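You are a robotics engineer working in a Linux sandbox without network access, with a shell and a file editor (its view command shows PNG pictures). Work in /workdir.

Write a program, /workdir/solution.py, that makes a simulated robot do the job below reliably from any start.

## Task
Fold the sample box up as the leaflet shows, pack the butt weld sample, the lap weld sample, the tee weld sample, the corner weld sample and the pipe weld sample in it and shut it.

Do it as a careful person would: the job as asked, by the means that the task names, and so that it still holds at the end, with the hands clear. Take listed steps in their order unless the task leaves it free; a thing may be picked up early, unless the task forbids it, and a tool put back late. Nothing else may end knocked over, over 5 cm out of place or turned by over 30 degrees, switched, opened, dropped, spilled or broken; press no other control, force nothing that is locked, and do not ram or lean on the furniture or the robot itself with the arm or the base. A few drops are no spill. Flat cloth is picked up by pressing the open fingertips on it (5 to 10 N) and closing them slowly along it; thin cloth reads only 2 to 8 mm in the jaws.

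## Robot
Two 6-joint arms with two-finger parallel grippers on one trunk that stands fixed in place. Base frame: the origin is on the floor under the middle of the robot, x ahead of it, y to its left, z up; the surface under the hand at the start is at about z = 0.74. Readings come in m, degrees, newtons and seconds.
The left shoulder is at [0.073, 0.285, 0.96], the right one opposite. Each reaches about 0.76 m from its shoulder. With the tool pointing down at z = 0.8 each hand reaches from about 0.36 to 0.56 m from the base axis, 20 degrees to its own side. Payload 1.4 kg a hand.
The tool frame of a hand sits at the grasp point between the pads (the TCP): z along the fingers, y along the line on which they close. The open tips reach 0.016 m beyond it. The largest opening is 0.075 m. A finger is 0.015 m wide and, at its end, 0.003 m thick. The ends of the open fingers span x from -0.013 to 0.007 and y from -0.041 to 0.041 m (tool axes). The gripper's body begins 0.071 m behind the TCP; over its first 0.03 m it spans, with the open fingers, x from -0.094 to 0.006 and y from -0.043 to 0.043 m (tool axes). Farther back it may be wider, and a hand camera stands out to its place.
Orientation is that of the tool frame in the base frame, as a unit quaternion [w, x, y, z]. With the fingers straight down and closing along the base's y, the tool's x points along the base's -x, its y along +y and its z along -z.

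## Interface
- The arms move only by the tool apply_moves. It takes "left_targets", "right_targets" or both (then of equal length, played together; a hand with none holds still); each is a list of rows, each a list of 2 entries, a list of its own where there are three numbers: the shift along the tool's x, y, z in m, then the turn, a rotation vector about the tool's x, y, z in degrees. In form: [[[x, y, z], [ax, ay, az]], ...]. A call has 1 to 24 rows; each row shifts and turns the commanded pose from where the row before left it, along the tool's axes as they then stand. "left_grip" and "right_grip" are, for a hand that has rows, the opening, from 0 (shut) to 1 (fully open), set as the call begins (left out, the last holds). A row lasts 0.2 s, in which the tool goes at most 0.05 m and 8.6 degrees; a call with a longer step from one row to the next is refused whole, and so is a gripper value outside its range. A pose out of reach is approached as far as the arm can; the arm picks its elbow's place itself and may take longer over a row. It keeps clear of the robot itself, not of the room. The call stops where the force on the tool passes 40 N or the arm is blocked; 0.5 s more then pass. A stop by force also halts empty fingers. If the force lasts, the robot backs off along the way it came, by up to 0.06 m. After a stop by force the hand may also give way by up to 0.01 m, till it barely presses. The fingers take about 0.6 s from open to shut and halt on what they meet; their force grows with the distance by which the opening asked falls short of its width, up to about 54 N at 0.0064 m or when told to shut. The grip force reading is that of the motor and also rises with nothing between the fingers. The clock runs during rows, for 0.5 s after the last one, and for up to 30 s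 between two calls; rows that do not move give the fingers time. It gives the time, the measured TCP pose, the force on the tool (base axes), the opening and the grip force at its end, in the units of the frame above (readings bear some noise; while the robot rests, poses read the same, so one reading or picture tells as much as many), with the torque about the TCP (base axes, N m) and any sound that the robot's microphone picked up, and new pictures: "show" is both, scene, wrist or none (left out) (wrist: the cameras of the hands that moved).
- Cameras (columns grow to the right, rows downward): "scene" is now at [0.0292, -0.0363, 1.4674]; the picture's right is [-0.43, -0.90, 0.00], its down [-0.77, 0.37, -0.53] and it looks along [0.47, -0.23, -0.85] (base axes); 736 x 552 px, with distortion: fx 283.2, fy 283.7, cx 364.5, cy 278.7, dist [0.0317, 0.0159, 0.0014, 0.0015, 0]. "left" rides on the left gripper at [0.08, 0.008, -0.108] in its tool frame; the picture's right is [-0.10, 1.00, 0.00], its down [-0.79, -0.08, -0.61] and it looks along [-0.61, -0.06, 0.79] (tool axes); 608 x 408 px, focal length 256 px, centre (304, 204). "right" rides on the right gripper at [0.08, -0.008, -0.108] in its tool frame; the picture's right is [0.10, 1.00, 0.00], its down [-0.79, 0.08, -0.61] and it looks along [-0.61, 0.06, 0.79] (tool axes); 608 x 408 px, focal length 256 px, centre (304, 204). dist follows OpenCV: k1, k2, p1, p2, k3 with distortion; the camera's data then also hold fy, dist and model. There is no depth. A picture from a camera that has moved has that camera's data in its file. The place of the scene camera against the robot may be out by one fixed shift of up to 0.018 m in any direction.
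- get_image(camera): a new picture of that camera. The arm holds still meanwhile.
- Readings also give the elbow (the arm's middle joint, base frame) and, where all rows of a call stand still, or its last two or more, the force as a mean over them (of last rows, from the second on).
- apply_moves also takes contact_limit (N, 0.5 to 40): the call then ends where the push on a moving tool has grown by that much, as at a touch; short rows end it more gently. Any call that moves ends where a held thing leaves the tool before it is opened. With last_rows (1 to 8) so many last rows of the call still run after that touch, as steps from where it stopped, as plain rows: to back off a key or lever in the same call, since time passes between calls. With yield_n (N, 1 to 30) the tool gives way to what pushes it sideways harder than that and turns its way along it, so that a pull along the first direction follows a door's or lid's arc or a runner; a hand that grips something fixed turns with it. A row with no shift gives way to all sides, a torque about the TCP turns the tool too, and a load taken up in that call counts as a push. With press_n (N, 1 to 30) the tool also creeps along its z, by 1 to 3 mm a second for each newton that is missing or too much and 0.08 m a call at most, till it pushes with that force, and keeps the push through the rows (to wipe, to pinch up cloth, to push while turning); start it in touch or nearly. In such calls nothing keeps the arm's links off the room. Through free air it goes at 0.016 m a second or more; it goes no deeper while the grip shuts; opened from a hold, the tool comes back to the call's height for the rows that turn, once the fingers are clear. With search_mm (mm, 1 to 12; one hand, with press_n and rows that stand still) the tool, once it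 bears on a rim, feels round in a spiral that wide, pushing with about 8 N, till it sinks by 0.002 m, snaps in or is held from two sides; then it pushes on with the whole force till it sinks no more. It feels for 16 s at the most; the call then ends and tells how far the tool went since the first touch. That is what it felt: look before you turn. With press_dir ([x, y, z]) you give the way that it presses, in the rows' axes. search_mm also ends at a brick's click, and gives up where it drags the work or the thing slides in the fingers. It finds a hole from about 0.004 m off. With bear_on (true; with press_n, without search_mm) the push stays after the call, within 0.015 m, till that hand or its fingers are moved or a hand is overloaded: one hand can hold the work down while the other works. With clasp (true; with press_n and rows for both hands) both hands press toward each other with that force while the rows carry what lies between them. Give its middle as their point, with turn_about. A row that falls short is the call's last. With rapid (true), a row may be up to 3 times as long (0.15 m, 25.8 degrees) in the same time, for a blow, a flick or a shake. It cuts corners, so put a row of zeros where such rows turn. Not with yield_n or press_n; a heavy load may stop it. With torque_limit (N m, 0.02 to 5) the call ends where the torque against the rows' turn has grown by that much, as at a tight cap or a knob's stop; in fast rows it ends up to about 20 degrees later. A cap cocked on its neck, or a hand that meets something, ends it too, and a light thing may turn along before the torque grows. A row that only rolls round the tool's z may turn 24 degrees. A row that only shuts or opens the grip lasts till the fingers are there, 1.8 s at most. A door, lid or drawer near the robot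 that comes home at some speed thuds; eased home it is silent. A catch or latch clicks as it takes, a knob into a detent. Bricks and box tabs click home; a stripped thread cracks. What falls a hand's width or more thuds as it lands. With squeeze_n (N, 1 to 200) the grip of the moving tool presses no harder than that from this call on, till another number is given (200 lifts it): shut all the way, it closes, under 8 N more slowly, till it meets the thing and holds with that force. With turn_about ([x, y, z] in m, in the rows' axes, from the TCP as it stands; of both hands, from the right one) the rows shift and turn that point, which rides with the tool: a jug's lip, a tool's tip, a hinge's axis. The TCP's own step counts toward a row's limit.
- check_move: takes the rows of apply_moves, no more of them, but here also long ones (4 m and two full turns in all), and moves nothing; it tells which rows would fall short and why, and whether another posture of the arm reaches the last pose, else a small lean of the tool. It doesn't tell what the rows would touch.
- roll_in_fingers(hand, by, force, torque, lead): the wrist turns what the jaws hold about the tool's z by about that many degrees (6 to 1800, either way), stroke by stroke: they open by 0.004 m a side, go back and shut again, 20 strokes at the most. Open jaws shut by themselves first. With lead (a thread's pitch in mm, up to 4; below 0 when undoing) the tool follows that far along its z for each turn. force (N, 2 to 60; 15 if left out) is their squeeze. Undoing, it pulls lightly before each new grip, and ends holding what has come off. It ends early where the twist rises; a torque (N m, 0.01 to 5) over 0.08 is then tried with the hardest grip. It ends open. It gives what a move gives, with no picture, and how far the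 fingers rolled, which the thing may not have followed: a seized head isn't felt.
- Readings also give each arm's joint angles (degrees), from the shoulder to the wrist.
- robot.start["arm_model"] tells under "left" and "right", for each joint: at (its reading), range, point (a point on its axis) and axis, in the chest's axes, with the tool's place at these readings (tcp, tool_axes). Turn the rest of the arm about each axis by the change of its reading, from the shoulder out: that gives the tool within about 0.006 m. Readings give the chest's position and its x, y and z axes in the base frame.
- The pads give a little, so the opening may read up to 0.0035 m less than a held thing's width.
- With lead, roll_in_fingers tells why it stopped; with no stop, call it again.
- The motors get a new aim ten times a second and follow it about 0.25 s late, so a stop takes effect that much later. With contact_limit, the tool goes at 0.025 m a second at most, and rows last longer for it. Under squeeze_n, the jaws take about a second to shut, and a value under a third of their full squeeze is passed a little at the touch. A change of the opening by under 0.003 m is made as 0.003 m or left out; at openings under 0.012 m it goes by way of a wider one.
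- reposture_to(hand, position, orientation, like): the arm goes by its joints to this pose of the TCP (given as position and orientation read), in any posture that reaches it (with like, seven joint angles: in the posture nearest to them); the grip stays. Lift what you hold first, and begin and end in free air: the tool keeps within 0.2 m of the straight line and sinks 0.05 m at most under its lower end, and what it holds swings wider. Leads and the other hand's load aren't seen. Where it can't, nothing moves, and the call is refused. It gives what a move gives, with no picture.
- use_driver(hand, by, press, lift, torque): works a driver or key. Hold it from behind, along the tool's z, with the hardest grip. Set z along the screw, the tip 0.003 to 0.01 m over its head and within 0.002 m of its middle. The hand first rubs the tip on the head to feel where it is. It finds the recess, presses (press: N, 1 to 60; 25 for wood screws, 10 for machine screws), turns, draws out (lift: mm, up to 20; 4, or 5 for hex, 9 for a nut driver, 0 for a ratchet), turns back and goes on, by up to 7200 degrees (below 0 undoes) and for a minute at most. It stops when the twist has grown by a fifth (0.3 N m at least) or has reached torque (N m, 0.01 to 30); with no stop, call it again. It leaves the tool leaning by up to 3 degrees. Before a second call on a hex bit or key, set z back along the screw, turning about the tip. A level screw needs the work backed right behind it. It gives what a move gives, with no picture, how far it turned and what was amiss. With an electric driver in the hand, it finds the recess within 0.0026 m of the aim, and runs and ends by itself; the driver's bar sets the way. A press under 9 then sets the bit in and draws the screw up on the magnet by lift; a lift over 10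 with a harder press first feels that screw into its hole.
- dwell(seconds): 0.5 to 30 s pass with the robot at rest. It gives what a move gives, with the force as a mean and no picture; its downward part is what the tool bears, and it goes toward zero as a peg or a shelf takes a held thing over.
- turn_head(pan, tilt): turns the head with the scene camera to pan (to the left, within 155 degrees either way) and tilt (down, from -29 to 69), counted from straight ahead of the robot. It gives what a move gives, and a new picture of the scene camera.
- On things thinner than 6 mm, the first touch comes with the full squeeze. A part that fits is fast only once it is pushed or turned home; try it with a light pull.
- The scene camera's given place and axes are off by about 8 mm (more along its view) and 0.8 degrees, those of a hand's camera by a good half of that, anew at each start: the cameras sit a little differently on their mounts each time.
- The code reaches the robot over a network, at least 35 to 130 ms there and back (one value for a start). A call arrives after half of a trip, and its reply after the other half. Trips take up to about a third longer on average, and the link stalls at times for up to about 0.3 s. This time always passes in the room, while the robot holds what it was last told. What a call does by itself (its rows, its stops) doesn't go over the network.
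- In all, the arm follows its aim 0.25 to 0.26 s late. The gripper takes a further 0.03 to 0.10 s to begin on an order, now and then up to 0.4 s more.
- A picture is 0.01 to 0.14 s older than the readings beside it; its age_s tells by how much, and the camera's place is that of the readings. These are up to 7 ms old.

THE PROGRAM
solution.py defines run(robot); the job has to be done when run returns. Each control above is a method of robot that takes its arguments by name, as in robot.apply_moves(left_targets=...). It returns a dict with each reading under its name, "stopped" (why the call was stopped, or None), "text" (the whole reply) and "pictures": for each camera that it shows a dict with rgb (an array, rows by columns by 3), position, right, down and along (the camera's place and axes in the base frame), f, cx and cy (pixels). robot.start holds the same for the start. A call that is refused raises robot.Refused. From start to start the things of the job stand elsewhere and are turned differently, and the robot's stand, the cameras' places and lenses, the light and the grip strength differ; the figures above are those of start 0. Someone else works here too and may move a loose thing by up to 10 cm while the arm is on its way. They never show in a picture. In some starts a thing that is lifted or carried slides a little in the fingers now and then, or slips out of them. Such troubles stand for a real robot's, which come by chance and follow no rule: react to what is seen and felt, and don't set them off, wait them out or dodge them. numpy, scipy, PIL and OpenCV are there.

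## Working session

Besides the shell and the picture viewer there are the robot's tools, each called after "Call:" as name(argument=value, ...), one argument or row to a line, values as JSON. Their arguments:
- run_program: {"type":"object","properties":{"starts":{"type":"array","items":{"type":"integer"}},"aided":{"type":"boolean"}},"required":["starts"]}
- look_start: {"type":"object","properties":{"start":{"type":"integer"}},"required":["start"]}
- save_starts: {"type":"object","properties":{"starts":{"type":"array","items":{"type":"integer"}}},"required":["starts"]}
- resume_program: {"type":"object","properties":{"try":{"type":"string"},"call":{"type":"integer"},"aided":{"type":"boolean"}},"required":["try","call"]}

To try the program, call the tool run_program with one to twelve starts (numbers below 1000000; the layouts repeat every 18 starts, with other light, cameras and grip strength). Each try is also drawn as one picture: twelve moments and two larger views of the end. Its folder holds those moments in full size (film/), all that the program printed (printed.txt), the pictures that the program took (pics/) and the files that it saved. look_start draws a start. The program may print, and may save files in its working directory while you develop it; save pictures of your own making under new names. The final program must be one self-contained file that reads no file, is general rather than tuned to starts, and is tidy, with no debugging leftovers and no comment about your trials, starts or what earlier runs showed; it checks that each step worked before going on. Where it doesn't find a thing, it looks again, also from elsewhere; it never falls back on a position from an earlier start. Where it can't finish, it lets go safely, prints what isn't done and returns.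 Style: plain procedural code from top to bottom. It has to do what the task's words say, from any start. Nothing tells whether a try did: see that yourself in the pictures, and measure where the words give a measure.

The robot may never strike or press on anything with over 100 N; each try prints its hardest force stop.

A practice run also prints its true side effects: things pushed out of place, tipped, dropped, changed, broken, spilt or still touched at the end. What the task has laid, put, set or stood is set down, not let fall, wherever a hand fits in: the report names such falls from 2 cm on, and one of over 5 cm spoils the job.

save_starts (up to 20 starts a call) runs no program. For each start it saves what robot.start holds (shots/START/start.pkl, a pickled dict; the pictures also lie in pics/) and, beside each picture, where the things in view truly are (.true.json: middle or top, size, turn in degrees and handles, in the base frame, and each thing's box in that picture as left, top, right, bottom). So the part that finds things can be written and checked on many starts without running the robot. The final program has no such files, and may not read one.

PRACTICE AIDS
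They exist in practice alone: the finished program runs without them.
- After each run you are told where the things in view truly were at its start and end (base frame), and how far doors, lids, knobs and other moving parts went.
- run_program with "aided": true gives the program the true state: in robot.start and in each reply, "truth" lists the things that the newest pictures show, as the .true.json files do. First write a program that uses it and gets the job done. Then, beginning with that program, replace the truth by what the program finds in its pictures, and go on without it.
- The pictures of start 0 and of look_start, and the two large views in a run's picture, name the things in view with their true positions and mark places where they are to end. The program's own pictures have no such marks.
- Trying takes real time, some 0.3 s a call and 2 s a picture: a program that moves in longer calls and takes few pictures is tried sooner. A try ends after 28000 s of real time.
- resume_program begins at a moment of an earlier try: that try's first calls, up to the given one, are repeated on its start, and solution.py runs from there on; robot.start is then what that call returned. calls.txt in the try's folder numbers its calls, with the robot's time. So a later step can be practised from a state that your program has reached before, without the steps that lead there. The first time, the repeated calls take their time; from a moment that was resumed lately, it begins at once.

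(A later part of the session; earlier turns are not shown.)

```bash
cd /workdir/src; cat c_box.py d_see.py
```

```text
# The blank's panels in mm: parent, a point on the crease, the way out from it, and the outline.
# u runs away from the robot, v from the lid to the front wall; the base's middle is the origin.
def oblong(u, v0, v1):
    return [(-u, v0), (u, v0), (u, v1), (-u, v1)]


PANELS = {
    "base": (None, (0, 0), (0, 1), oblong(91.4, -74, 74)),
    "front wall": ("base", (0, 74), (0, 1), oblong(92.2, 74, 127.1)),
    "wall top": ("front wall", (0, 127.1), (0, 1), oblong(88, 127.1, 134)),
    "inner wall": ("wall top", (0, 134), (0, 1), oblong(88, 134, 185.5)),
    "back wall": ("base", (0, -74), (0, -1), oblong(92.2, -127.1, -74)),
    "lid": ("back wall", (0, -127.1), (0, -1), oblong(87, -265.1, -127.1)),
    "flap": ("lid", (0, -265.1), (0, -1), [(-83, -265.1), (-70, -309.3), (70, -309.3), (83, -265.1)])}
for name, m in (("far", 1), ("near", -1)):
    PANELS[name + " side"] = ("base", (91.4 * m, 0), (m, 0), [(91.4 * m, -70.6), (144.8 * m, -70.6), (144.8 * m, 70.6), (91.4 * m, 70.6)])
    PANELS[name + " wing"] = ("lid", (87 * m, -212), (m, 0), [(u * m, v) for u, v in (
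        (87, -134), (104, -142), (118, -158), (131.3, -184), (131.3, -243), (87, -260))])
    for end, n in (("front", 1), ("back", -1)):
        PANELS[f"{name} {end} ear"] = (name + " side", (118 * m, 70.6 * n), (0, n), [(u * m, v * n) for u, v in (
            (94.6, 70.6), (142.8, 70.6), (142.8, 111), (132, 129.4), (94.6, 129.4))])


def crease(name):
    """A point on the panel's crease and the way out from it, on the flat blank."""
    return np.r_[np.array(PANELS[name][1]) / 1000, CARD / 2], np.r_[PANELS[name][2], 0.0]


def folded(name, angles):
    """Turn and shift that take points of the flat blank to where this panel stands at these crease angles."""
    if name == "base":
        return np.eye(3), np.zeros(3)
    R, t = folded(PANELS[name][0], angles)
    point, out = crease(name)
    turn = rot(np.cross(out, UP), angles.get(name, 0))
    return R @ turn, t + R @ (point - turn @ point)


def outline(name, angles):
    R, t = folded(name, angles)
    flat = np.array(PANELS[name][3]) / 1000
    return np.column_stack([flat, np.full(len(flat), CARD / 2)]) @ R.T + t


def at(tip, z, x, force=(0, 0, 0), point=TIP):
    """An aim for the tool from the place of its tip, its axes and its push, all in the box's frame."""
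    origin, B = S["frame"]
    R, F = B @ axes(z, x), B @ np.asarray(force, float)
    return origin + B @ np.asarray(tip, float) - R @ point, R, np.r_[F, np.cross(R @ point, F)]


def frame_of(place):
    """Origin and axes of the box's frame from its x, y and yaw."""
    return np.array([place[0], place[1], TABLE]), rot(UP, place[2])


def place_of(frame):
    return np.array([frame[0][0], frame[0][1], np.degrees(np.arctan2(frame[1][1, 0], frame[1][0, 0]))])


# The cut edges of each panel on the flat blank (mm), with the card to their left.
CUTS = {
    "front wall": [[(92.2, 76), (92.2, 126)], [(-92.2, 126), (-92.2, 76)]],
    "back wall": [[(92.2, -126), (92.2, -76)], [(-92.2, -76), (-92.2, -126)]],
    "inner wall": [[(88, 137), (88, 181)], [(-88, 181), (-88, 137)], [(30, 183), (-30, 183)], [(65, 185.2), (36, 185.2)], [(-36, 185.2), (-65, 185.2)]],
    "flap": [[(-82, -269), (-70, -309.3), (70, -309.3), (82, -269)]]}
for name, (parent, point, out, corners) in PANELS.items():
    if name.startswith(("far", "near")):
        line = corners[1:3] if "side" in name else corners + corners[:1] if "ear" in name[4:] else corners
        line = line[1:] if "ear" in name[4:] else line
        CUTS[name] = [line if cv2.contourArea(np.float32(corners), True) > 0 else line[::-1]]
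SLOTS = [[(35, 66.4), (66, 66.4)], [(-35, 66.4), (-66, 66.4)]]
CUT, FOLD, SLOT, RIM, BAND = range(5)


def list_marks():
    """Points every 6 mm along all cuts, creases and slots: their panel, place, way across the line, and kind."""
    lines = [(name, line, CUT) for name in CUTS for line in CUTS[name]] + [("base", line, SLOT) for line in SLOTS]
    for name, (parent, point, out, corners) in PANELS.items():
        if parent:
            lines.append((name, [c for c in corners if abs(np.dot(np.subtract(c, point), out)) < 0.1], FOLD))
    marks = []
    for name, line, kind in lines:
        line = np.column_stack([np.array(line) / 1000, np.full(len(line), CARD / 2)])
        for a, b in zip(line, line[1:]):
            n = max(1, int(np.linalg.norm(b - a) / 0.006))
            marks += [(list(PANELS).index(name), a + (b - a) * s, np.cross(unit(b - a), UP), kind) for s in (np.arange(n) + 0.5) / n]
    return [np.array(column) for column in zip(*marks)]


MARK_PANEL, MARK_POINT, MARK_ACROSS, MARK_KIND = list_marks()
PARENT = np.array([list(PANELS).index(parent or "base") for parent, *_ in PANELS.values()])


def stance(frame, angles):
    """Turn and shift of every panel in the base frame."""
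    R, t = (np.array(column) for column in zip(*(folded(name, angles) for name in PANELS)))
    return frame[1] @ R, frame[0] + t @ frame[1].T


def placed(panels, panel, points):
    return np.einsum("nij,nj->ni", panels[0][panel], points) + panels[1][panel]


def marks_in_view(eye, frame, angles):
    """The marks that no panel hides from the eye: panel, place on the flat blank, way along, look, and width (m)."""
    R, t = panels = stance(frame, angles)
    P = placed(panels, MARK_PANEL, MARK_POINT)
    sight = eye - P
    e = sight / np.linalg.norm(sight, axis=1)[:, None]
    across, face, parent_face = np.einsum("nij,nj->ni", R[MARK_PANEL], MARK_ACROSS), R[MARK_PANEL, :, 2], R[PARENT[MARK_PANEL], :, 2]
    inner, facing = (face * e).sum(1), (across * e).sum(1)
    bend = np.array([angles.get(name, 0) for name in PANELS])[MARK_PANEL]
    look = np.select([(MARK_KIND == CUT) & (facing < 0.2), (MARK_KIND == FOLD) & (abs(bend) < 25)], [RIM, BAND], MARK_KIND)
    seen = np.where((look == BAND) | (look == SLOT), inner > 0.25, True)
    seen &= (look != BAND) | ~np.isin(MARK_PANEL, [list(PANELS).index(n) for n in ("wall top", "inner wall")])
    for k, (_, _, _, corners) in enumerate(PANELS.values()):
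        start, way = (P - t[k]) @ R[k], sight @ R[k]
        s = (CARD / 2 - start[:, 2]) / np.where(abs(way[:, 2]) < 1e-9, 1e-9, way[:, 2])
        hit, corners = 1000 * (start + s[:, None] * way)[:, None, :2], np.array(corners, float)
        sides = np.roll(corners, -1, 0) - corners
        turns = sides[:, 0] * (hit - corners)[..., 1] - sides[:, 1] * (hit - corners)[..., 0]
        seen &= ~(((turns > 0).all(1) | (turns < 0).all(1)) & (s > 0.004) & (s < 1))
    lift = np.where(look == CUT, 0, np.sign(inner))[:, None] * face + (look == FOLD)[:, None] * np.sign((parent_face * e).sum(1))[:, None] * parent_face
    points = MARK_POINT + np.einsum("nji,nj->ni", R[MARK_PANEL], lift) * CARD / 2
    width = np.choose(look, [CARD * facing, 0, 0.003 * abs(inner), 0, 0.005 * np.sqrt(1 - np.minimum(facing ** 2, 1))])
    return MARK_PANEL[seen], points[seen], np.cross(UP, MARK_ACROSS)[seen], look[seen], width[seen]


def prepare(picture):
    """Add the picture's log brightness, its tint (0 for grey, 0.42 for card, 0.53 for wood) and a mask of all other things."""
    if "log" not in picture:
        rgb = cv2.GaussianBlur(picture["rgb"].astype(np.float32), (0, 0), 0.8) + 4
        tint = np.log(rgb[..., 0] / rgb[..., 2])
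        tint -= np.median(tint[tint < 0.33])
        other = cv2.morphologyEx(((tint < 0.22) | (tint > 0.9)).astype(np.uint8), cv2.MORPH_OPEN, np.ones((7, 7)))
        picture.update(log=np.log(picture["rgb"].astype(np.float32).mean(2) + 8), tint=tint, hidden=cv2.dilate(other, np.ones((5, 5))).astype(np.float32))
    return picture


def likeness(look, slope, curve):
    """How much a slope and a curvature of the log brightness resemble a mark of this look; below zero where they don't."""
    dark, edge = np.maximum(curve, 0), abs(slope)
    return np.select([look == CUT, look == SLOT, look == BAND, look == RIM],
                     [2 * np.tanh(dark / 0.1) - 0.5, 2 * np.tanh(dark / 0.1) - 0.5, np.tanh(curve / 0.02) - 0.2, np.tanh((edge / 0.03) ** 2) - 0.3],
                     0.5 * np.tanh((edge / 0.03) ** 2) - 0.2)


def scan_marks(cam, frame, angles, reach, only=None):
    """Rate the picture across each visible mark, up to reach (m) to either side."""
    panel, points, along, look, width = marks_in_view(cam["position"], frame, angles)
    panels = stance(frame, angles)
    P = placed(panels, panel, points)
    depth = (P - cam["position"]) @ cam["along"]
    pixels = project(cam, P)
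    tangent = project(cam, placed(panels, panel, points + 0.0016 * along)) - pixels
    outward = project(cam, placed(panels, panel, points + 0.0016 * np.cross(along, UP))) - pixels
    length, scale = np.linalg.norm(tangent, axis=1), cam["f"] / np.maximum(depth, 0.01)
    keep = (depth > 0.05) & (pixels > 0).all(1) & (pixels < cam["log"].shape[::-1]).all(1) & (length > 0.0005 * scale)
    if only is not None:
        keep &= np.isin(panel, [list(PANELS).index(name) for name in only])
    panel, points, look, width, pixels, tangent, outward, length, scale = (a[keep] for a in (panel, points, look, width, pixels, tangent, outward, length, scale))
    normals = tangent[:, ::-1] * [1, -1] / length[:, None]
    normals *= np.where((normals * outward).sum(1) < 0, -1, 1)[:, None]
    step = np.maximum(0.4, 0.25 * width * scale)
    n = int(min(np.max(reach * scale / step, initial=0), 120)) + 8
    grid = pixels[:, None, None] + (normals * step[:, None])[:, None, None] * np.arange(-n, n + 1)[:, None, None] + tangent[:, None, None] * np.arange(-2, 3)[:, None]
    light, tint = (map_coordinates(cam[key], [grid[..., 1], grid[..., 0]], order=1, mode="nearest").mean(2) for key in ("log", "tint"))
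    hidden = map_coordinates(cam["hidden"], [grid[..., 2, 1], grid[..., 2, 0]], order=0, cval=1)
    rating = likeness(look[:, None], 2 * gaussian_filter1d(light, 2, axis=1, order=1), 4 * gaussian_filter1d(light - light[:, n:n + 1], 2, axis=1, order=2))
    rating += 0.7 * (look == RIM)[:, None] * np.tanh(np.maximum(gaussian_filter1d(tint, 2, axis=1, order=1), 0) ** 2 / 0.009 ** 2)
    rating[gaussian_filter1d(hidden, 2, axis=1) > 0.1] = 0
    return dict(panel=panel, points=points, look=look, pixels=pixels, normals=normals, step=step, scale=scale, rating=rating,
                offsets=np.arange(-n, n + 1) * step[:, None], clear=hidden[:, n] == 0)


def best_matches(scan, reach):
    """For each mark the best place within about reach (m): panel, point, pixel, the pixel's normal and a weight."""
    rating, window = scan["rating"], np.maximum(reach * scan["scale"], 1.2)[:, None]
    best = (rating * np.exp(-0.5 * (scan["offsets"] / window) ** 2) * (abs(scan["offsets"]) < 1.5 * window)).argmax(1).clip(1, rating.shape[1] - 2)
    rows = np.arange(len(best))
    before, peak, after = (rating[rows, best + k] for k in (-1, 0, 1))
    offset = scan["offsets"][rows, best] + scan["step"] * np.clip(0.5 * (before - after) / np.minimum(before - 2 * peak + after, -1e-6), -1, 1)
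    good = (peak > 0.15) & scan["clear"]
    return [a[good] for a in (scan["panel"], scan["points"], scan["pixels"] + scan["normals"] * offset[:, None], scan["normals"], peak)]


def misses(cam, panels, match):
    return ((project(cam, placed(panels, match[0], match[1])) - match[2]) * match[3]).sum(1)


def softened(cam, panels, match, scale=1):
    miss = misses(cam, panels, match) / scale
    return np.sqrt(match[4]) * np.sign(miss) * np.sqrt(np.log1p(miss ** 2))


def nudged(frame, x):
    """The frame shifted by x[:3] (m) and turned by x[3:6] (deg)."""
    return frame[0] + x[:3], cv2.Rodrigues(np.radians(x[3:6]))[0] @ frame[1]


def slide_to_fit(cam, frame, angles, shift, turn, only=None):
    """Try all shifts and turns on the table up to these, and give the frame that suits the picture best."""
    scan = scan_marks(cam, frame, angles, 1.4 * shift + 0.002 * turn, only)
    P = placed(stance(frame, angles), scan["panel"], scan["points"])
    moves = [[0.001, 0, 0], [0, 0.001, 0], np.cross(UP, P - frame[0]) * np.radians(1)]
    rates = np.array([((project(cam, P + move) - scan["pixels"]) * scan["normals"]).sum(1) / scan["step"] for move in moves], np.float32)
    rating = gaussian_filter1d(maximum_filter1d(scan["rating"], 5, axis=1), 1.5, axis=1)
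    rating = np.pad(rating, [(0, 0), (1, 1)]).astype(np.float32)
    shifts, turns = np.arange(-1000 * shift, 1000 * shift + 0.1, 1.5), np.arange(-turn, turn + 0.1, 1)
    trials = np.stack(np.meshgrid(shifts, shifts, turns), -1).reshape(-1, 3).astype(np.float32)
    scores = np.concatenate([rating[np.arange(len(P)), np.clip(np.rint(part @ rates).astype(int) + rating.shape[1] // 2, 0, rating.shape[1] - 1)].sum(1)
                             for part in np.array_split(trials, 20)])
    x, y, yaw = trials[np.argmax(scores - 3 * ((trials / [1000 * shift, 1000 * shift, turn]) ** 2).sum(1))]
    return nudged(frame, np.array([x / 1000, y / 1000, 0, 0, 0, yaw]))


def carried_by(name):
    """The panel and all that hang on it."""
    return [name] + [n for child in PANELS if PANELS[child][0] == name for n in carried_by(child)]


def swing_to_fit(cam, frame, angles, options):
    """The angles, changed by that one of these options which suits the picture best."""
    def score(trial):
        scan = scan_marks(cam, frame, trial, 0.003)
        near = np.exp(-0.5 * (scan["offsets"] / np.maximum(0.0025 * scan["scale"], 1.2)[:, None]) ** 2)
        return ((scan["rating"] + 0.5) * near - 0.5).max(1, initial=-0.5)[scan["clear"]].sum() if len(near) else 0
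    return max(({**angles, **option} for option in options), key=score)


def span(name, low, high):
    return [{name: bend} for bend in np.arange(low, high + 0.1, 2.5)]


def refine(cam, frame, angles, spread, free, reaches):
    """Fit the frame and the free angles to the marks. Gives both, the spread of all that was fitted, and the last match."""
    spread = np.r_[spread, np.full(len(free), 6.0)]
    x = np.zeros(len(spread))

    def state(x):
        return nudged(frame, x), {**angles, **{name: angles.get(name, 0) + d for name, d in zip(free, x[6:])}}

    for reach in reaches:
        match = best_matches(scan_marks(cam, *state(x), 1.5 * reach), reach)
        x, doubt = solve(lambda y: softened(cam, stance(*state(y)), match, max(1, 300 * reach)), x, spread, 1e-3)
    return *state(x), doubt, match


def agreement(cam, frame, angles, only=None):
    """The sum of the ratings right on the marks, and their mean."""
    scan = scan_marks(cam, frame, angles, 0.002, only)
    rating = np.where(abs(scan["offsets"]) <= np.maximum(0.001 * scan["scale"], 0.9)[:, None], scan["rating"], -1).max(1, initial=-1)[scan["clear"]]
    return rating.sum(), rating.sum() / (len(rating) + 5)


CELL, CORNER, CELLS = 0.003, np.array([-0.15, -0.9]), (400, 540)


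def from_above(cam, image, z=TABLE):
    """The image laid out on a level plane: rows along x, columns along y."""
    cells = CORNER + CELL * np.indices(CELLS).reshape(2, -1).T
    pixels = project(cam, np.column_stack([cells, np.full(len(cells), z)])).reshape(*CELLS, 2).astype(np.float32)
    return cv2.remap(image, pixels, None, cv2.INTER_LINEAR)


def silhouette(eye, frame, angles):
    """What the box hides of the table from the eye, as a square of cells about the box's origin."""
    mask = np.zeros((241, 241), np.float32)
    for name in PANELS:
        P = frame[0] + outline(name, angles) @ frame[1].T
        P = eye + (P - eye) * (eye[2] - TABLE) / (eye[2] - P[:, 2:])
        cv2.fillPoly(mask, [np.int32(16 * (120 + (P - frame[0])[:, 1::-1] / CELL))], 1, shift=4)
    return mask


def search_table(cam, angles):
    """The frame at which the box's dull silhouette stands out best from the wood."""
    tint, seen = from_above(cam, cam["tint"]), (from_above(cam, 1 - cam["hidden"]) > 0.99).astype(np.float32)
    local = cv2.GaussianBlur(tint * seen, (0, 0), 8) / (cv2.GaussianBlur(seen, (0, 0), 8) + 1e-3)
    contrast = np.clip(tint - local, -0.05, 0.05) * seen
    found = []
    for yaw in np.arange(-75, 76, 2.5):
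        mask = silhouette(cam["position"], frame_of((0.33, 0.1, yaw)), angles)
        score = cv2.matchTemplate(contrast, cv2.GaussianBlur(mask, (0, 0), 5) - cv2.GaussianBlur(mask, (0, 0), 1), cv2.TM_CCORR)
        cell = np.unravel_index(score.argmax(), score.shape)
        found.append((score.max(), *(CORNER + CELL * (np.array(cell) + 120)), yaw))
    return frame_of(max(found)[1:])
```

```bash
cd /workdir/src; cat e_calibrate.py f_samples.py g_pick.py
```

```text
# Poses from which each hand views the flat blank: the tip (mm from the blank's middle), the fingers' lean and the camera's side.
SURVEY = {
    "left": [((0, 40, 190), (0, 0), (-1, 0)), ((0, 130, 100), (0, 0), (-1, 0)), ((0, 0, 100), (0, 0), (-1, 0)),
             ((-30, -50, 100), (0, -0.3), (-1, 0)), ((100, 0, 60), (0.1, 0), (0, 1)), ((100, 0, 60), (0.6, 0), (0, 1)),
             ((-60, 0, 60), (0, 0), (0, 1)), ((-70, 0, 60), (-0.5, -0.4), (0, 1)), ((0, 50, 60), (0, -0.6), (0, 1)),
             ((0, 50, 60), (0, -0.6), (-1, 0)), ((50, 100, 60), (0, 0), (-1, -0.6)), ((50, 0, 60), (0.6, 0), (-1, 0))],
    "right": [((0, -130, 190), (0, 0), (-1, 0)), ((0, -250, 100), (0, 0), (-1, 0)), ((0, -150, 100), (0, 0), (-1, 0)),
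              ((-20, -50, 100), (0, 0.3), (-1, 0)), ((80, -200, 70), (0, 0), (0, -1)), ((100, -200, 70), (0.6, 0), (0, -1)),
              ((-50, -200, 70), (0, 0), (0, -1)), ((-50, -200, 70), (-0.3, 0.4), (0, -1)), ((0, -100, 70), (0, 0.6), (0, -1)),
              ((0, -60, 70), (0, 0.6), (-1, 0)), ((20, -220, 70), (0, 0), (-1, 0.2)), ((50, -200, 70), (0.6, 0), (-1, 0))]}


def match_blank(cam, first):
    """The marks of the flat blank in a picture whose camera's place is known only roughly, or None."""
    frame = search_table(cam, {}) if first else slide_to_fit(cam, S["frame"], {}, 0.018, 4)
    frame, _, _, match = refine(cam, frame, {}, [0.02, 0.02, 0.015, 4, 4, 4], [], (0.012, 0.008)[:2 * first] + (0.006, 0.004, 0.003, 0.002, 0.0015))
    strength, mean = agreement(cam, frame, {})
    return match if strength > 50 and mean > 0.4 else None


def fingertip_pixels(hand, replies):
    """The open fingertips in the tool's frame, and where they show in the median of these pictures."""
    light = np.median([np.exp(r["pictures"][hand]["log"]) for r in replies], axis=0).astype(np.float32)
    cam = camera_on(hand, replies[0]["pictures"][hand], np.zeros(3), np.eye(3), ARM_USUAL)
    width = np.mean([r[hand + "_width"] for r in replies])
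    tips = np.array([[0.005, side * (width / 2 + 0.0015), 0.016] for side in (-1, 1)])
    pixels = []
    for x, y in project(cam, tips).round().astype(int):
        patch = cv2.resize(light[y - 22:y + 32, x - 22:x + 22], None, fx=4, fy=4, interpolation=cv2.INTER_CUBIC)
        patch = cv2.GaussianBlur(patch, (0, 0), 2)
        labels = cv2.connectedComponents((patch < (np.median(patch[:20]) + np.percentile(patch[-30:], 15)) / 2).astype(np.uint8))[1]
        finger = labels == np.bincount(labels[-1][labels[-1] > 0], minlength=2).argmax()
        top = np.argmax(finger.sum(1) >= 8)
        pixels.append([x - 22.4 + np.nonzero(finger[top + 4:top + 16])[1].mean() / 4, y - 22.5 + top / 4])
    return tips, np.array(pixels)


def fit_arms(views, tips, guess):
    """Fit the errors of the arms that have views, and the blank's place, which the scene camera put at guess."""
    spread = np.r_[0.01, 0.01, 0.6, np.tile(ARM_SPREAD, len(views))]

    def residuals(x):
        panels, parts = stance(frame_of(guess + x[:3]), {}), []
        for hand, errors in zip(views, ARM_USUAL + x[3:].reshape(-1, 21)):
            parts += [0.2 * softened(hand_camera(hand, r, errors), panels, match) for r, match in views[hand]]
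            if hand in tips:
                cam = camera_on(hand, views[hand][0][0]["pictures"][hand], np.zeros(3), np.eye(3), errors)
                parts.append((project(cam, tips[hand][0]) - tips[hand][1]).ravel() / 0.5)
        return np.concatenate(parts)

    x = np.concatenate([place_of(S["frame"]) - guess] + [S["errors"][hand] - ARM_USUAL for hand in views])
    x = solve(residuals, x, spread, 1e-5)[0]
    S["errors"].update(zip(views, ARM_USUAL + x[3:].reshape(-1, 21)))
    S["frame"] = frame_of(guess + x[:3])


def scene_camera(reply=None):
    """A picture of the scene camera, with its place corrected."""
    cam, (R, t) = prepare((reply or S["robot"].get_image(camera="scene"))["pictures"]["scene"]), S["scene_fix"]
    return dict(cam, position=R @ cam["position"] + t, **{key: R @ cam[key] for key in ("right", "down", "along")})


def box_in_scene(cam, loose=1.0):
    """The box's frame as the scene camera sees it, or None; loose scales how far the camera's height and tilt may be out."""
    frame = slide_to_fit(cam, search_table(cam, S["angles"]), S["angles"], 0.009, 2)
    frame = refine(cam, frame, S["angles"], [0.02, 0.02, 0.012 * loose, 0.8 * loose, 0.8 * loose, 2], [], (0.005, 0.003, 0.002))[0]
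    return frame if agreement(cam, frame, S["angles"])[1] > 0.3 else None


def survey(hand, guess):
    """View the flat blank from many postures, fitting the arm's errors on the way. Gives the replies that showed it well."""
    views, S["frame"] = [], frame_of(guess)
    for tip, lean, side in SURVEY[hand]:
        R = axes([*lean, -1], [*side, 0])
        aim = np.array([0.32, min(guess[1], 0.16), TABLE]) + np.array(tip) / 1000 - R @ TIP, R
        r = go(**{hand: aim}, grips={hand: 1}, show="wrist", rest=3)
        prepare(r["pictures"][hand])
        match = match_blank(hand_camera(hand, r), not views)
        if match is not None:
            views.append((r, match))
            fit_arms({hand: views}, {}, guess)
    go(**{hand: [(aim[0] + 0.08 * UP, DOWN), PARK[hand]]})
    if len(views) < 8:
        raise RuntimeError("the blank was not seen well enough")
    return [(r, best_matches(scan_marks(hand_camera(hand, r), S["frame"], {}, 0.003), 0.0015)) for r, _ in views]


def calibrate():
    """Use the flat blank as a gauge for both arms and all three cameras."""
    before = box_in_scene(scene_camera())
    if before is None:
        raise RuntimeError("the blank was not found")
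    views = {hand: survey(hand, place_of(before)) for hand in HANDS}
    after = box_in_scene(scene_camera())
    if after is None or (abs(place_of(after) - place_of(before)) > [0.004, 0.004, 1]).any():
        raise RuntimeError("the blank moved while it was measured")
    fit_arms(views, {hand: fingertip_pixels(hand, [r for r, _ in views[hand]]) for hand in HANDS}, place_of(after))
    turn = S["frame"][1] @ after[1].T
    S["scene_fix"] = turn, S["frame"][0] - turn @ after[0]


def block(along, across, up):
    """Corners (m) of a block's foot and of its top."""
    ring = [(along[0], across[0]), (along[1], across[0]), (along[1], across[1]), (along[0], across[1])]
    return np.array([[(x, y, z) for x, y in ring] for z in up]) / 1000


def drum(radius, up):
    return np.array([[(radius * cd(a), radius * sd(a), z) for a in range(0, 360, 20)] for z in up]) / 1000


# Each sample as upright parts from the bottom up (x along its length), and the turn after which it looks the same.
SAMPLES = {
    "butt": ([block((-25, 25), (-14, 14), (0, 14)), block((-2.5, 2.5), (-11, 11), (15, 15))], 180),
    "lap": ([block((-24, 24), (-18, 18), (0, 7)), block((-6, 24), (-18, 18), (7, 15))], 360),
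    "tee": ([block((-25, 25), (-18, 18), (0, 4)), block((-25, 25), (-2, 2), (4, 24))], 180),
    "corner": ([block((-25, 25), (-14, 14), (0, 4)), block((-25, 25), (10, 14), (4, 24))], 360),
    "pipe": ([drum(17, (0, 24)), drum(13, (24, 24))], 1)}
PLATE = 0.01


def steel_in(cam, span):
    """From 1 where the picture is dark and grey like a sample to -1 elsewhere; span is a sample's length in pixels."""
    red = cv2.GaussianBlur(cam["rgb"][..., 0].astype(np.float32), (0, 0), 0.7)
    shade = red / (cv2.morphologyEx(red, cv2.MORPH_CLOSE, np.ones((int(1.4 * span) | 1,) * 2)) + 1)
    grey = np.maximum((0.27 - cam["tint"]) / 0.08, (0.38 - shade) / 0.1)
    steel = np.clip(np.minimum((0.77 - shade) / 0.1, grey), -1, 1)
    disc = cv2.getStructuringElement(cv2.MORPH_ELLIPSE, (max(3, int(span / 8) | 1),) * 2)
    return cv2.morphologyEx(cv2.morphologyEx(steel, cv2.MORPH_CLOSE, disc), cv2.MORPH_OPEN, disc)


def fit_sample(cam, near, reach):
    """The sample whose outline and edges best suit the picture within reach (m) of a place: its kind, foot, yaw and the fit's quality."""
    foot = np.array([near[0], near[1], TABLE + PLATE / 2])
    scale = cam["f"] / ((foot - cam["position"]) @ cam["along"])
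    half, slack = int(0.05 * scale), int(reach * scale) + 1
    middle = project(cam, foot + 0.01 * UP)[0].round()
    steel, light, tint = (cv2.getRectSubPix(image, (2 * (half + slack) + 1,) * 2, tuple(middle)) for image in (steel_in(cam, 0.05 * scale), cam["log"], cam["tint"]))
    edges = np.tanh(np.linalg.norm(np.gradient(cv2.GaussianBlur(light, (0, 0), 0.8)) + np.gradient(0.5 * tint), axis=0) / 0.06)
    window = np.dstack([steel, cv2.GaussianBlur(edges, (0, 0), 0.8)]).astype(np.float32)
    rim = cv2.getStructuringElement(cv2.MORPH_ELLIPSE, (2 * max(2, round(0.005 * scale)) + 1,) * 2)

    def trial(kind, yaw):
        faces = np.zeros((2 * half + 1,) * 2, np.uint8)
        for k, part in enumerate(SAMPLES[kind][0]):
            pixels = np.int32(16 * (project(cam, foot + part @ rot(UP, yaw).T) - middle + half))
            cv2.fillConvexPoly(faces, cv2.convexHull(pixels), 2 * k + 1, shift=4)
            cv2.fillConvexPoly(faces, pixels[len(pixels) // 2:], 2 * k + 2, shift=4)
        body, lines = faces > 0, faces > cv2.erode(faces, np.ones((3, 3)))
        ring = (cv2.dilate(faces, rim) > 0) & ~body
        plain = (body | ring) & ~lines
        template = np.dstack([0.35 * (body / body.sum() - ring / ring.sum()), lines / lines.sum() - plain / plain.sum()])
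        _, quality, _, corner = cv2.minMaxLoc(cv2.matchTemplate(window, template.astype(np.float32), cv2.TM_CCORR))
        return quality, kind, yaw, corner

    quality, kind, yaw, corner = max(trial(kind, yaw) for kind in SAMPLES for yaw in range(0, SAMPLES[kind][1], 6))
    pixel = project(cam, foot + 0.01 * UP)[0] + corner - slack
    around = project(cam, on_plane(cam, pixel, foot[2] + 0.01) + [[0.034 * cd(a), 0.034 * sd(a), -0.008] for a in range(0, 360, 10)])
    rise = PLATE * np.clip(2 * np.mean(map_coordinates(cam["tint"], around.T[::-1], order=0, mode="nearest") < 0.22) - 0.3, 0, 1)
    return dict(kind=kind, foot=on_plane(cam, pixel, TABLE + rise + 0.01)[0] - 0.01 * UP, yaw=yaw, quality=quality)


def spot_samples(cam):
    """All samples that stand out in this picture of the hand's camera."""
    steel = from_above(cam, steel_in(cam, 0.05 * cam["f"] / (cam["position"][2] - TABLE)) + 1, TABLE + 0.015)
    blobs = cv2.GaussianBlur(steel, (0, 0), 3) - cv2.GaussianBlur(steel, (0, 0), 10)
    peaks = np.argwhere((blobs > 0.55) & (blobs == cv2.dilate(blobs, np.ones((15, 15)))))
    found = []
    for x, y in CORNER + CELL * peaks:
        column, row = project(cam, [x, y, TABLE + 0.015])[0]
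        in_clear = 12 < column < 596 and 10 < row < (165 if 90 < column < 520 else 300)
        if in_clear and 0.17 < x < 0.9 and y > S["table_edge"]:
            found.append(fit_sample(cam, (x, y), 0.02))
    return [sample for sample in found if sample["quality"] > 0.42 and sample["foot"][1] > S["table_edge"]]


def map_ground(cam):
    """Note where this picture shows wood or card and where the light plate, and how far the table reaches to the right."""
    warm = (cam["tint"] > 0.33) & (cam["tint"] < 0.8)
    light = (cam["tint"] < 0.2) & (cam["rgb"][..., 0] > 0.65 * np.median(cam["rgb"][..., 0][warm]))
    S["wood"] |= from_above(cam, warm.astype(np.uint8)) > 0
    S["plate"] |= from_above(cam, light.astype(np.uint8), TABLE + PLATE) > 0
    band = S["wood"][round((0.2 - CORNER[0]) / CELL):round((0.7 - CORNER[0]) / CELL)]
    S["table_edge"] = CORNER[1] + CELL * np.argmax(band.sum(0) > 25)


def leaning(tip, heading, tilt, back=0):
    """An aim with the jaws closing level, the fingers leaning toward heading and their lowest corner at tip."""
    ahead = np.array([cd(heading), sd(heading), 0])
    R = axes(ahead * sd(tilt) - UP * cd(tilt), -ahead)
    return np.asarray(tip) - R @ (TIP + [0.005, 0, back]), R


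def sweep_for_samples(heading):
    """Look over the table with the right hand's camera, going outward along heading. Gives the samples, the clearest first."""
    cams = []
    for reach, height, tilt in ((0.22, 0.98, 0), (0.32, 0.96, 7), (0.44, 0.94, 16), (0.54, 0.93, 28)):
        tip = [0.06 + max(reach * cd(heading), 0.2), -0.3 + reach * sd(heading), height]
        r = go(right=leaning(tip, heading, tilt), grips={"right": 1}, show="wrist", rest=3)
        prepare(r["pictures"]["right"])
        cams.append(hand_camera("right", r))
        map_ground(cams[-1])
    found = []
    for sample in sorted((sample for cam in cams for sample in spot_samples(cam)), key=lambda sample: -sample["quality"]):
        if all(apart(sample["foot"], other["foot"]) > 0.035 for other in found):
            found.append(sample)
    return found


def apart(a, b):
    return np.hypot(a[0] - b[0], a[1] - b[1])


def hand_balls(opening):
    """Balls (x, y, z, radius) in the tool's frame that stand for the fingers, and those for the rest of the right hand."""
    slices = ((0.014, -0.009, 0.003), (0.002, -0.023, 0.006), (-0.014, -0.039, 0.01), (-0.034, -0.058, 0.016), (-0.056, -0.082, 0.026))
    fingers = [(x, side * (opening + thick) / 2, z, thick / 2) for z, front, thick in slices for x in np.linspace(front, 0.005 - thick / 2, 5) for side in (-1, 1)]
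    body = [(x, y, -0.087, 0.016) for x in np.linspace(-0.08, -0.008, 4) for y in np.linspace(-0.033, 0.033, 4)]
    body += [(-0.044, 0, z, 0.04) for z in (-0.125, -0.165)] + [(0.08, -0.008, -0.108, 0.022), (0.04, -0.005, -0.108, 0.01)]
    return np.array(fingers), np.array(body)


def box_points(frame, angles):
    """Points all over the box's panels."""
    points = []
    for name in PANELS:
        corners = outline(name, angles)
        rim = np.concatenate([np.linspace(a, b, int(np.linalg.norm(b - a) / 0.012) + 2) for a, b in zip(corners, np.roll(corners, 1, 0))])
        points += [rim, rim[::2] * 0.66 + corners.mean(0) * 0.34, rim[::4] * 0.3 + corners.mean(0) * 0.7]
    return frame[0] + np.concatenate(points) @ frame[1].T


def obstacles(near, spare):
    """Balls that stand for the raised parts of the box near a place and for all loose samples but one."""
    points = box_points(S["frame"], S["angles"])
    balls = [(*p, 0.003) for p in points if p[2] > TABLE + 0.012 and apart(p, near) < 0.25]
    balls += [(*(other["foot"] + [s * cd(other["yaw"]), s * sd(other["yaw"]), 0.008]), 0.021)
              for other in S["samples"] if other is not spare for s in (-0.011, 0.011)]
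    return np.array(balls + [(0, 0, 0, 0)])


def clearance(pose, opening, balls):
    """How far the right hand stays from these balls, the table, the side wall and the robot's platform."""
    fingers, body = hand_balls(opening)
    hand = np.vstack([fingers, body])
    centres = pose[0] + hand[:, :3] @ pose[1].T
    (x, y, z), radii = centres.T, hand[:, 3]
    return min((cdist(centres, balls[:, :3]) - radii[:, None] - balls[:, 3]).min(), (z - radii)[len(fingers):].min() - TABLE,
               (y - radii).min() - S["table_edge"] + 0.035, (np.maximum(x - 0.16, z - 0.865) - radii).min())


def bearing(point):
    return np.degrees(np.arctan2(point[1] + 0.3, point[0] - 0.06))


def tip_on(foot, heading, tilt, short=0):
    """Where the fingers' lowest corner goes so that the pads lie about the middle of a sample."""
    return foot - (0.011 - 0.00024 * tilt + short) * np.array([cd(heading), sd(heading), 0])


def plan_grip(sample, liked=None, spare=None):
    """The best way to take a sample: heading, tilt, how far short of its middle, the opening, and what speaks against it."""
    balls, plans = obstacles(sample["foot"], spare or sample), []
    for heading in sample["yaw"] + np.arange(0, 360, 10):
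        askew = 0 if sample["kind"] == "pipe" else abs((heading - sample["yaw"] + 90) % 180 - 90)
        opening = 0.058 if askew < 15 else 0.073
        for tilt, short in ((4, 0), (12, 0), (20, 0), (28, 0), (35, 0), (41, 0), (45, 0), (45, 0.01), (47, 0.018), (47, 0.026)):
            pose = leaning(tip_on(sample["foot"], heading, tilt, short), heading, tilt)
            room = margin("right", *pose)
            if room > 1 and margin("right", pose[0] - 0.07 * pose[1][:, 2], pose[1]) > 1:
                cost = abs(tilt - 20) / 50 + min(askew / 20, 1 + (90 - askew) / 20) + 50 * short + max(0, 10 - room) / 15
                cost += 200 * max(0, 0.01 - clearance(pose, opening, balls)) + abs((heading - bearing(sample["foot"]) + 180) % 360 - 180) / 400
                plans.append((heading, tilt, short, opening, cost + (0 if liked is None else 0.3 * (1 - cd(heading - liked)))))
    return min(plans, key=lambda plan: plan[-1], default=(bearing(sample["foot"]), 47, 0.026, 0.073, 100))


def travel(goal, height=0.9):
    """Aims that take the right hand up to height, across and over to goal."""
    (p, R, _), (q, Q) = S["aim"]["right"], goal[:2]
    p, q = np.r_[p[:2], max(p[2], height)], np.r_[q[:2], max(q[2], height)]
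    halfway = chain("right", (joints_for("right", p, R) + joints_for("right", q, Q)) / 2)[1]
    return [(p, R), ((p + q) / 2, halfway), (q, Q), goal]


def look_at(sample, heading, tilt):
    """Hover over a sample and measure it anew. Tells whether it is still there."""
    tip = tip_on(sample["foot"], heading, tilt)
    for extra in range(0, 60, 5):
        pose = leaning(tip + 0.02 * UP, heading, min(tilt + extra, 50), 0.07 + max(0, tilt + extra - 50) / 300)
        if margin("right", *pose) > 3:
            break
    near = apart(pose[0], S["aim"]["right"][0]) < 0.12 and sample["foot"][1] < S["frame"][0][1] - 0.38
    r = go(right=pose if near else travel(pose), grips={"right": 1}, show="wrist", rest=3)
    prepare(r["pictures"]["right"])
    seen = fit_sample(hand_camera("right", r), sample["foot"], 0.028)
    if seen["quality"] > 0.4:
        sample.update(seen)
    return seen["quality"] > 0.4


def pick(sample):
    """Take a sample and lift it a little. Gives the hold's tilt, width and shortfall, or None where the sample is not there."""
    heading, tilt, *_ = plan_grip(sample)
    for _ in range(4):
        before, liked = sample["foot"], heading
        if not look_at(sample, heading, tilt):
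            return None
        heading, tilt, short, opening, _ = plan_grip(sample, liked)
        if apart(before, sample["foot"]) < 0.006 and cd(heading - liked) > cd(25):
            break
    tip = tip_on(sample["foot"], heading, tilt, short)
    go(right=leaning(tip + 0.012 * UP, heading, tilt, 0.03), grips={"right": opening / 0.075}, step=0.025, rest=1)
    go(right=[leaning(tip + 0.01 * UP, heading, tilt), leaning(tip - 0.002 * UP, heading, tilt)], step=0.005)
    p, R = true_pose("right")
    if (p + R @ TIP)[2] > tip[2] + 0.013:
        return None
    shut("right", leaning(tip - 0.001 * UP, heading, tilt), 45)
    go(right=leaning(tip + 0.025 * UP, heading, tilt), step=0.01)
    return dict(tilt=tilt, width=S["last"]["right_width"], short=short, heading=heading) if holding() else None


def holding():
    return S["last"]["right_width"] > 0.0015


def set_down(hold, foot, heading, tilt, height):
    """Carry what the right hand holds at this height to foot, set it down and let go."""
    tip = tip_on(np.asarray(foot), heading, tilt, hold["short"])
    go(right=travel(leaning(tip + (height - tip[2]) * UP, heading, tilt), height), step=0.03, rest=0)
    go(right=leaning(tip + 0.012 * UP, heading, tilt), step=0.015, rest=1)
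    if not holding():
        raise RuntimeError("the sample slipped out")
    go(right=leaning(tip - 0.002 * UP, heading, tilt), step=0.005)
    go(right=leaning(tip, heading, tilt), grips={"right": min(1, (S["last"]["right_width"] + 0.011) / 0.075)}, rest=3)
    go(right=[leaning(tip + 0.03 * UP, heading, tilt), leaning(tip + 0.085 * UP, heading, tilt)], step=0.02, rest=0)


def distance_to(mask):
    return CELL * cv2.distanceTransform((~mask).astype(np.uint8), cv2.DIST_L2, 5)


def room_from_blank(places):
    """For each cell of the table, how far it is from the flat blank at any of these places."""
    swept = np.zeros(CELLS, np.uint8)
    for origin, B in map(frame_of, places):
        for name in PANELS:
            cv2.fillPoly(swept, [np.int32(((origin + outline(name, {}) @ B.T)[:, :2] - CORNER)[:, ::-1] / CELL)], 1)
    return distance_to(swept > 0)


def cell_of(point):
    return tuple(np.round((np.asarray(point)[:2] - CORNER) / CELL).astype(int))


def free_spot(sample, room):
    """A level place near the right arm that is clear of the blank, the wall and the other samples."""
    x, y = CORNER[:, None, None] + CELL * np.indices(CELLS)
    wood, plate = (distance_to(cv2.morphologyEx(S[key].astype(np.uint8), cv2.MORPH_CLOSE, np.ones((5, 5))) == 0) for key in ("wood", "plate"))
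    crowd = np.min([np.hypot(x - other["foot"][0], y - other["foot"][1]) for other in S["samples"] if other is not sample] + [np.ones(CELLS)], axis=0)
    lacks = (0.034 - np.maximum(wood, plate), 0.056 - room, 0.072 - crowd, S["table_edge"] + 0.055 - y, 0.27 - x, np.hypot(x - 0.06, y + 0.3) - 0.52)
    cost = 30 * np.maximum(lacks, 0).sum(0) + 0.3 * np.hypot(x - sample["foot"][0], y - sample["foot"][1]) - np.minimum(crowd, 0.1)
    cell = np.unravel_index(cost.argmin(), CELLS)
    return np.array([x[cell], y[cell], TABLE + PLATE * (plate[cell] > wood[cell])])


def set_aside(sample, hold, room, height):
    """Put the held sample down on a free spot, lying so that it is easy to take again."""
    foot = free_spot(sample, room)
    heading, tilt, *_ = plan_grip(dict(sample, foot=foot, kind="pipe"), spare=sample)
    set_down(hold, foot, heading, max(tilt, min(hold["tilt"], 35) - 8), height)
    sample.update(foot=foot, yaw=sample["yaw"] + heading - hold["heading"])
```

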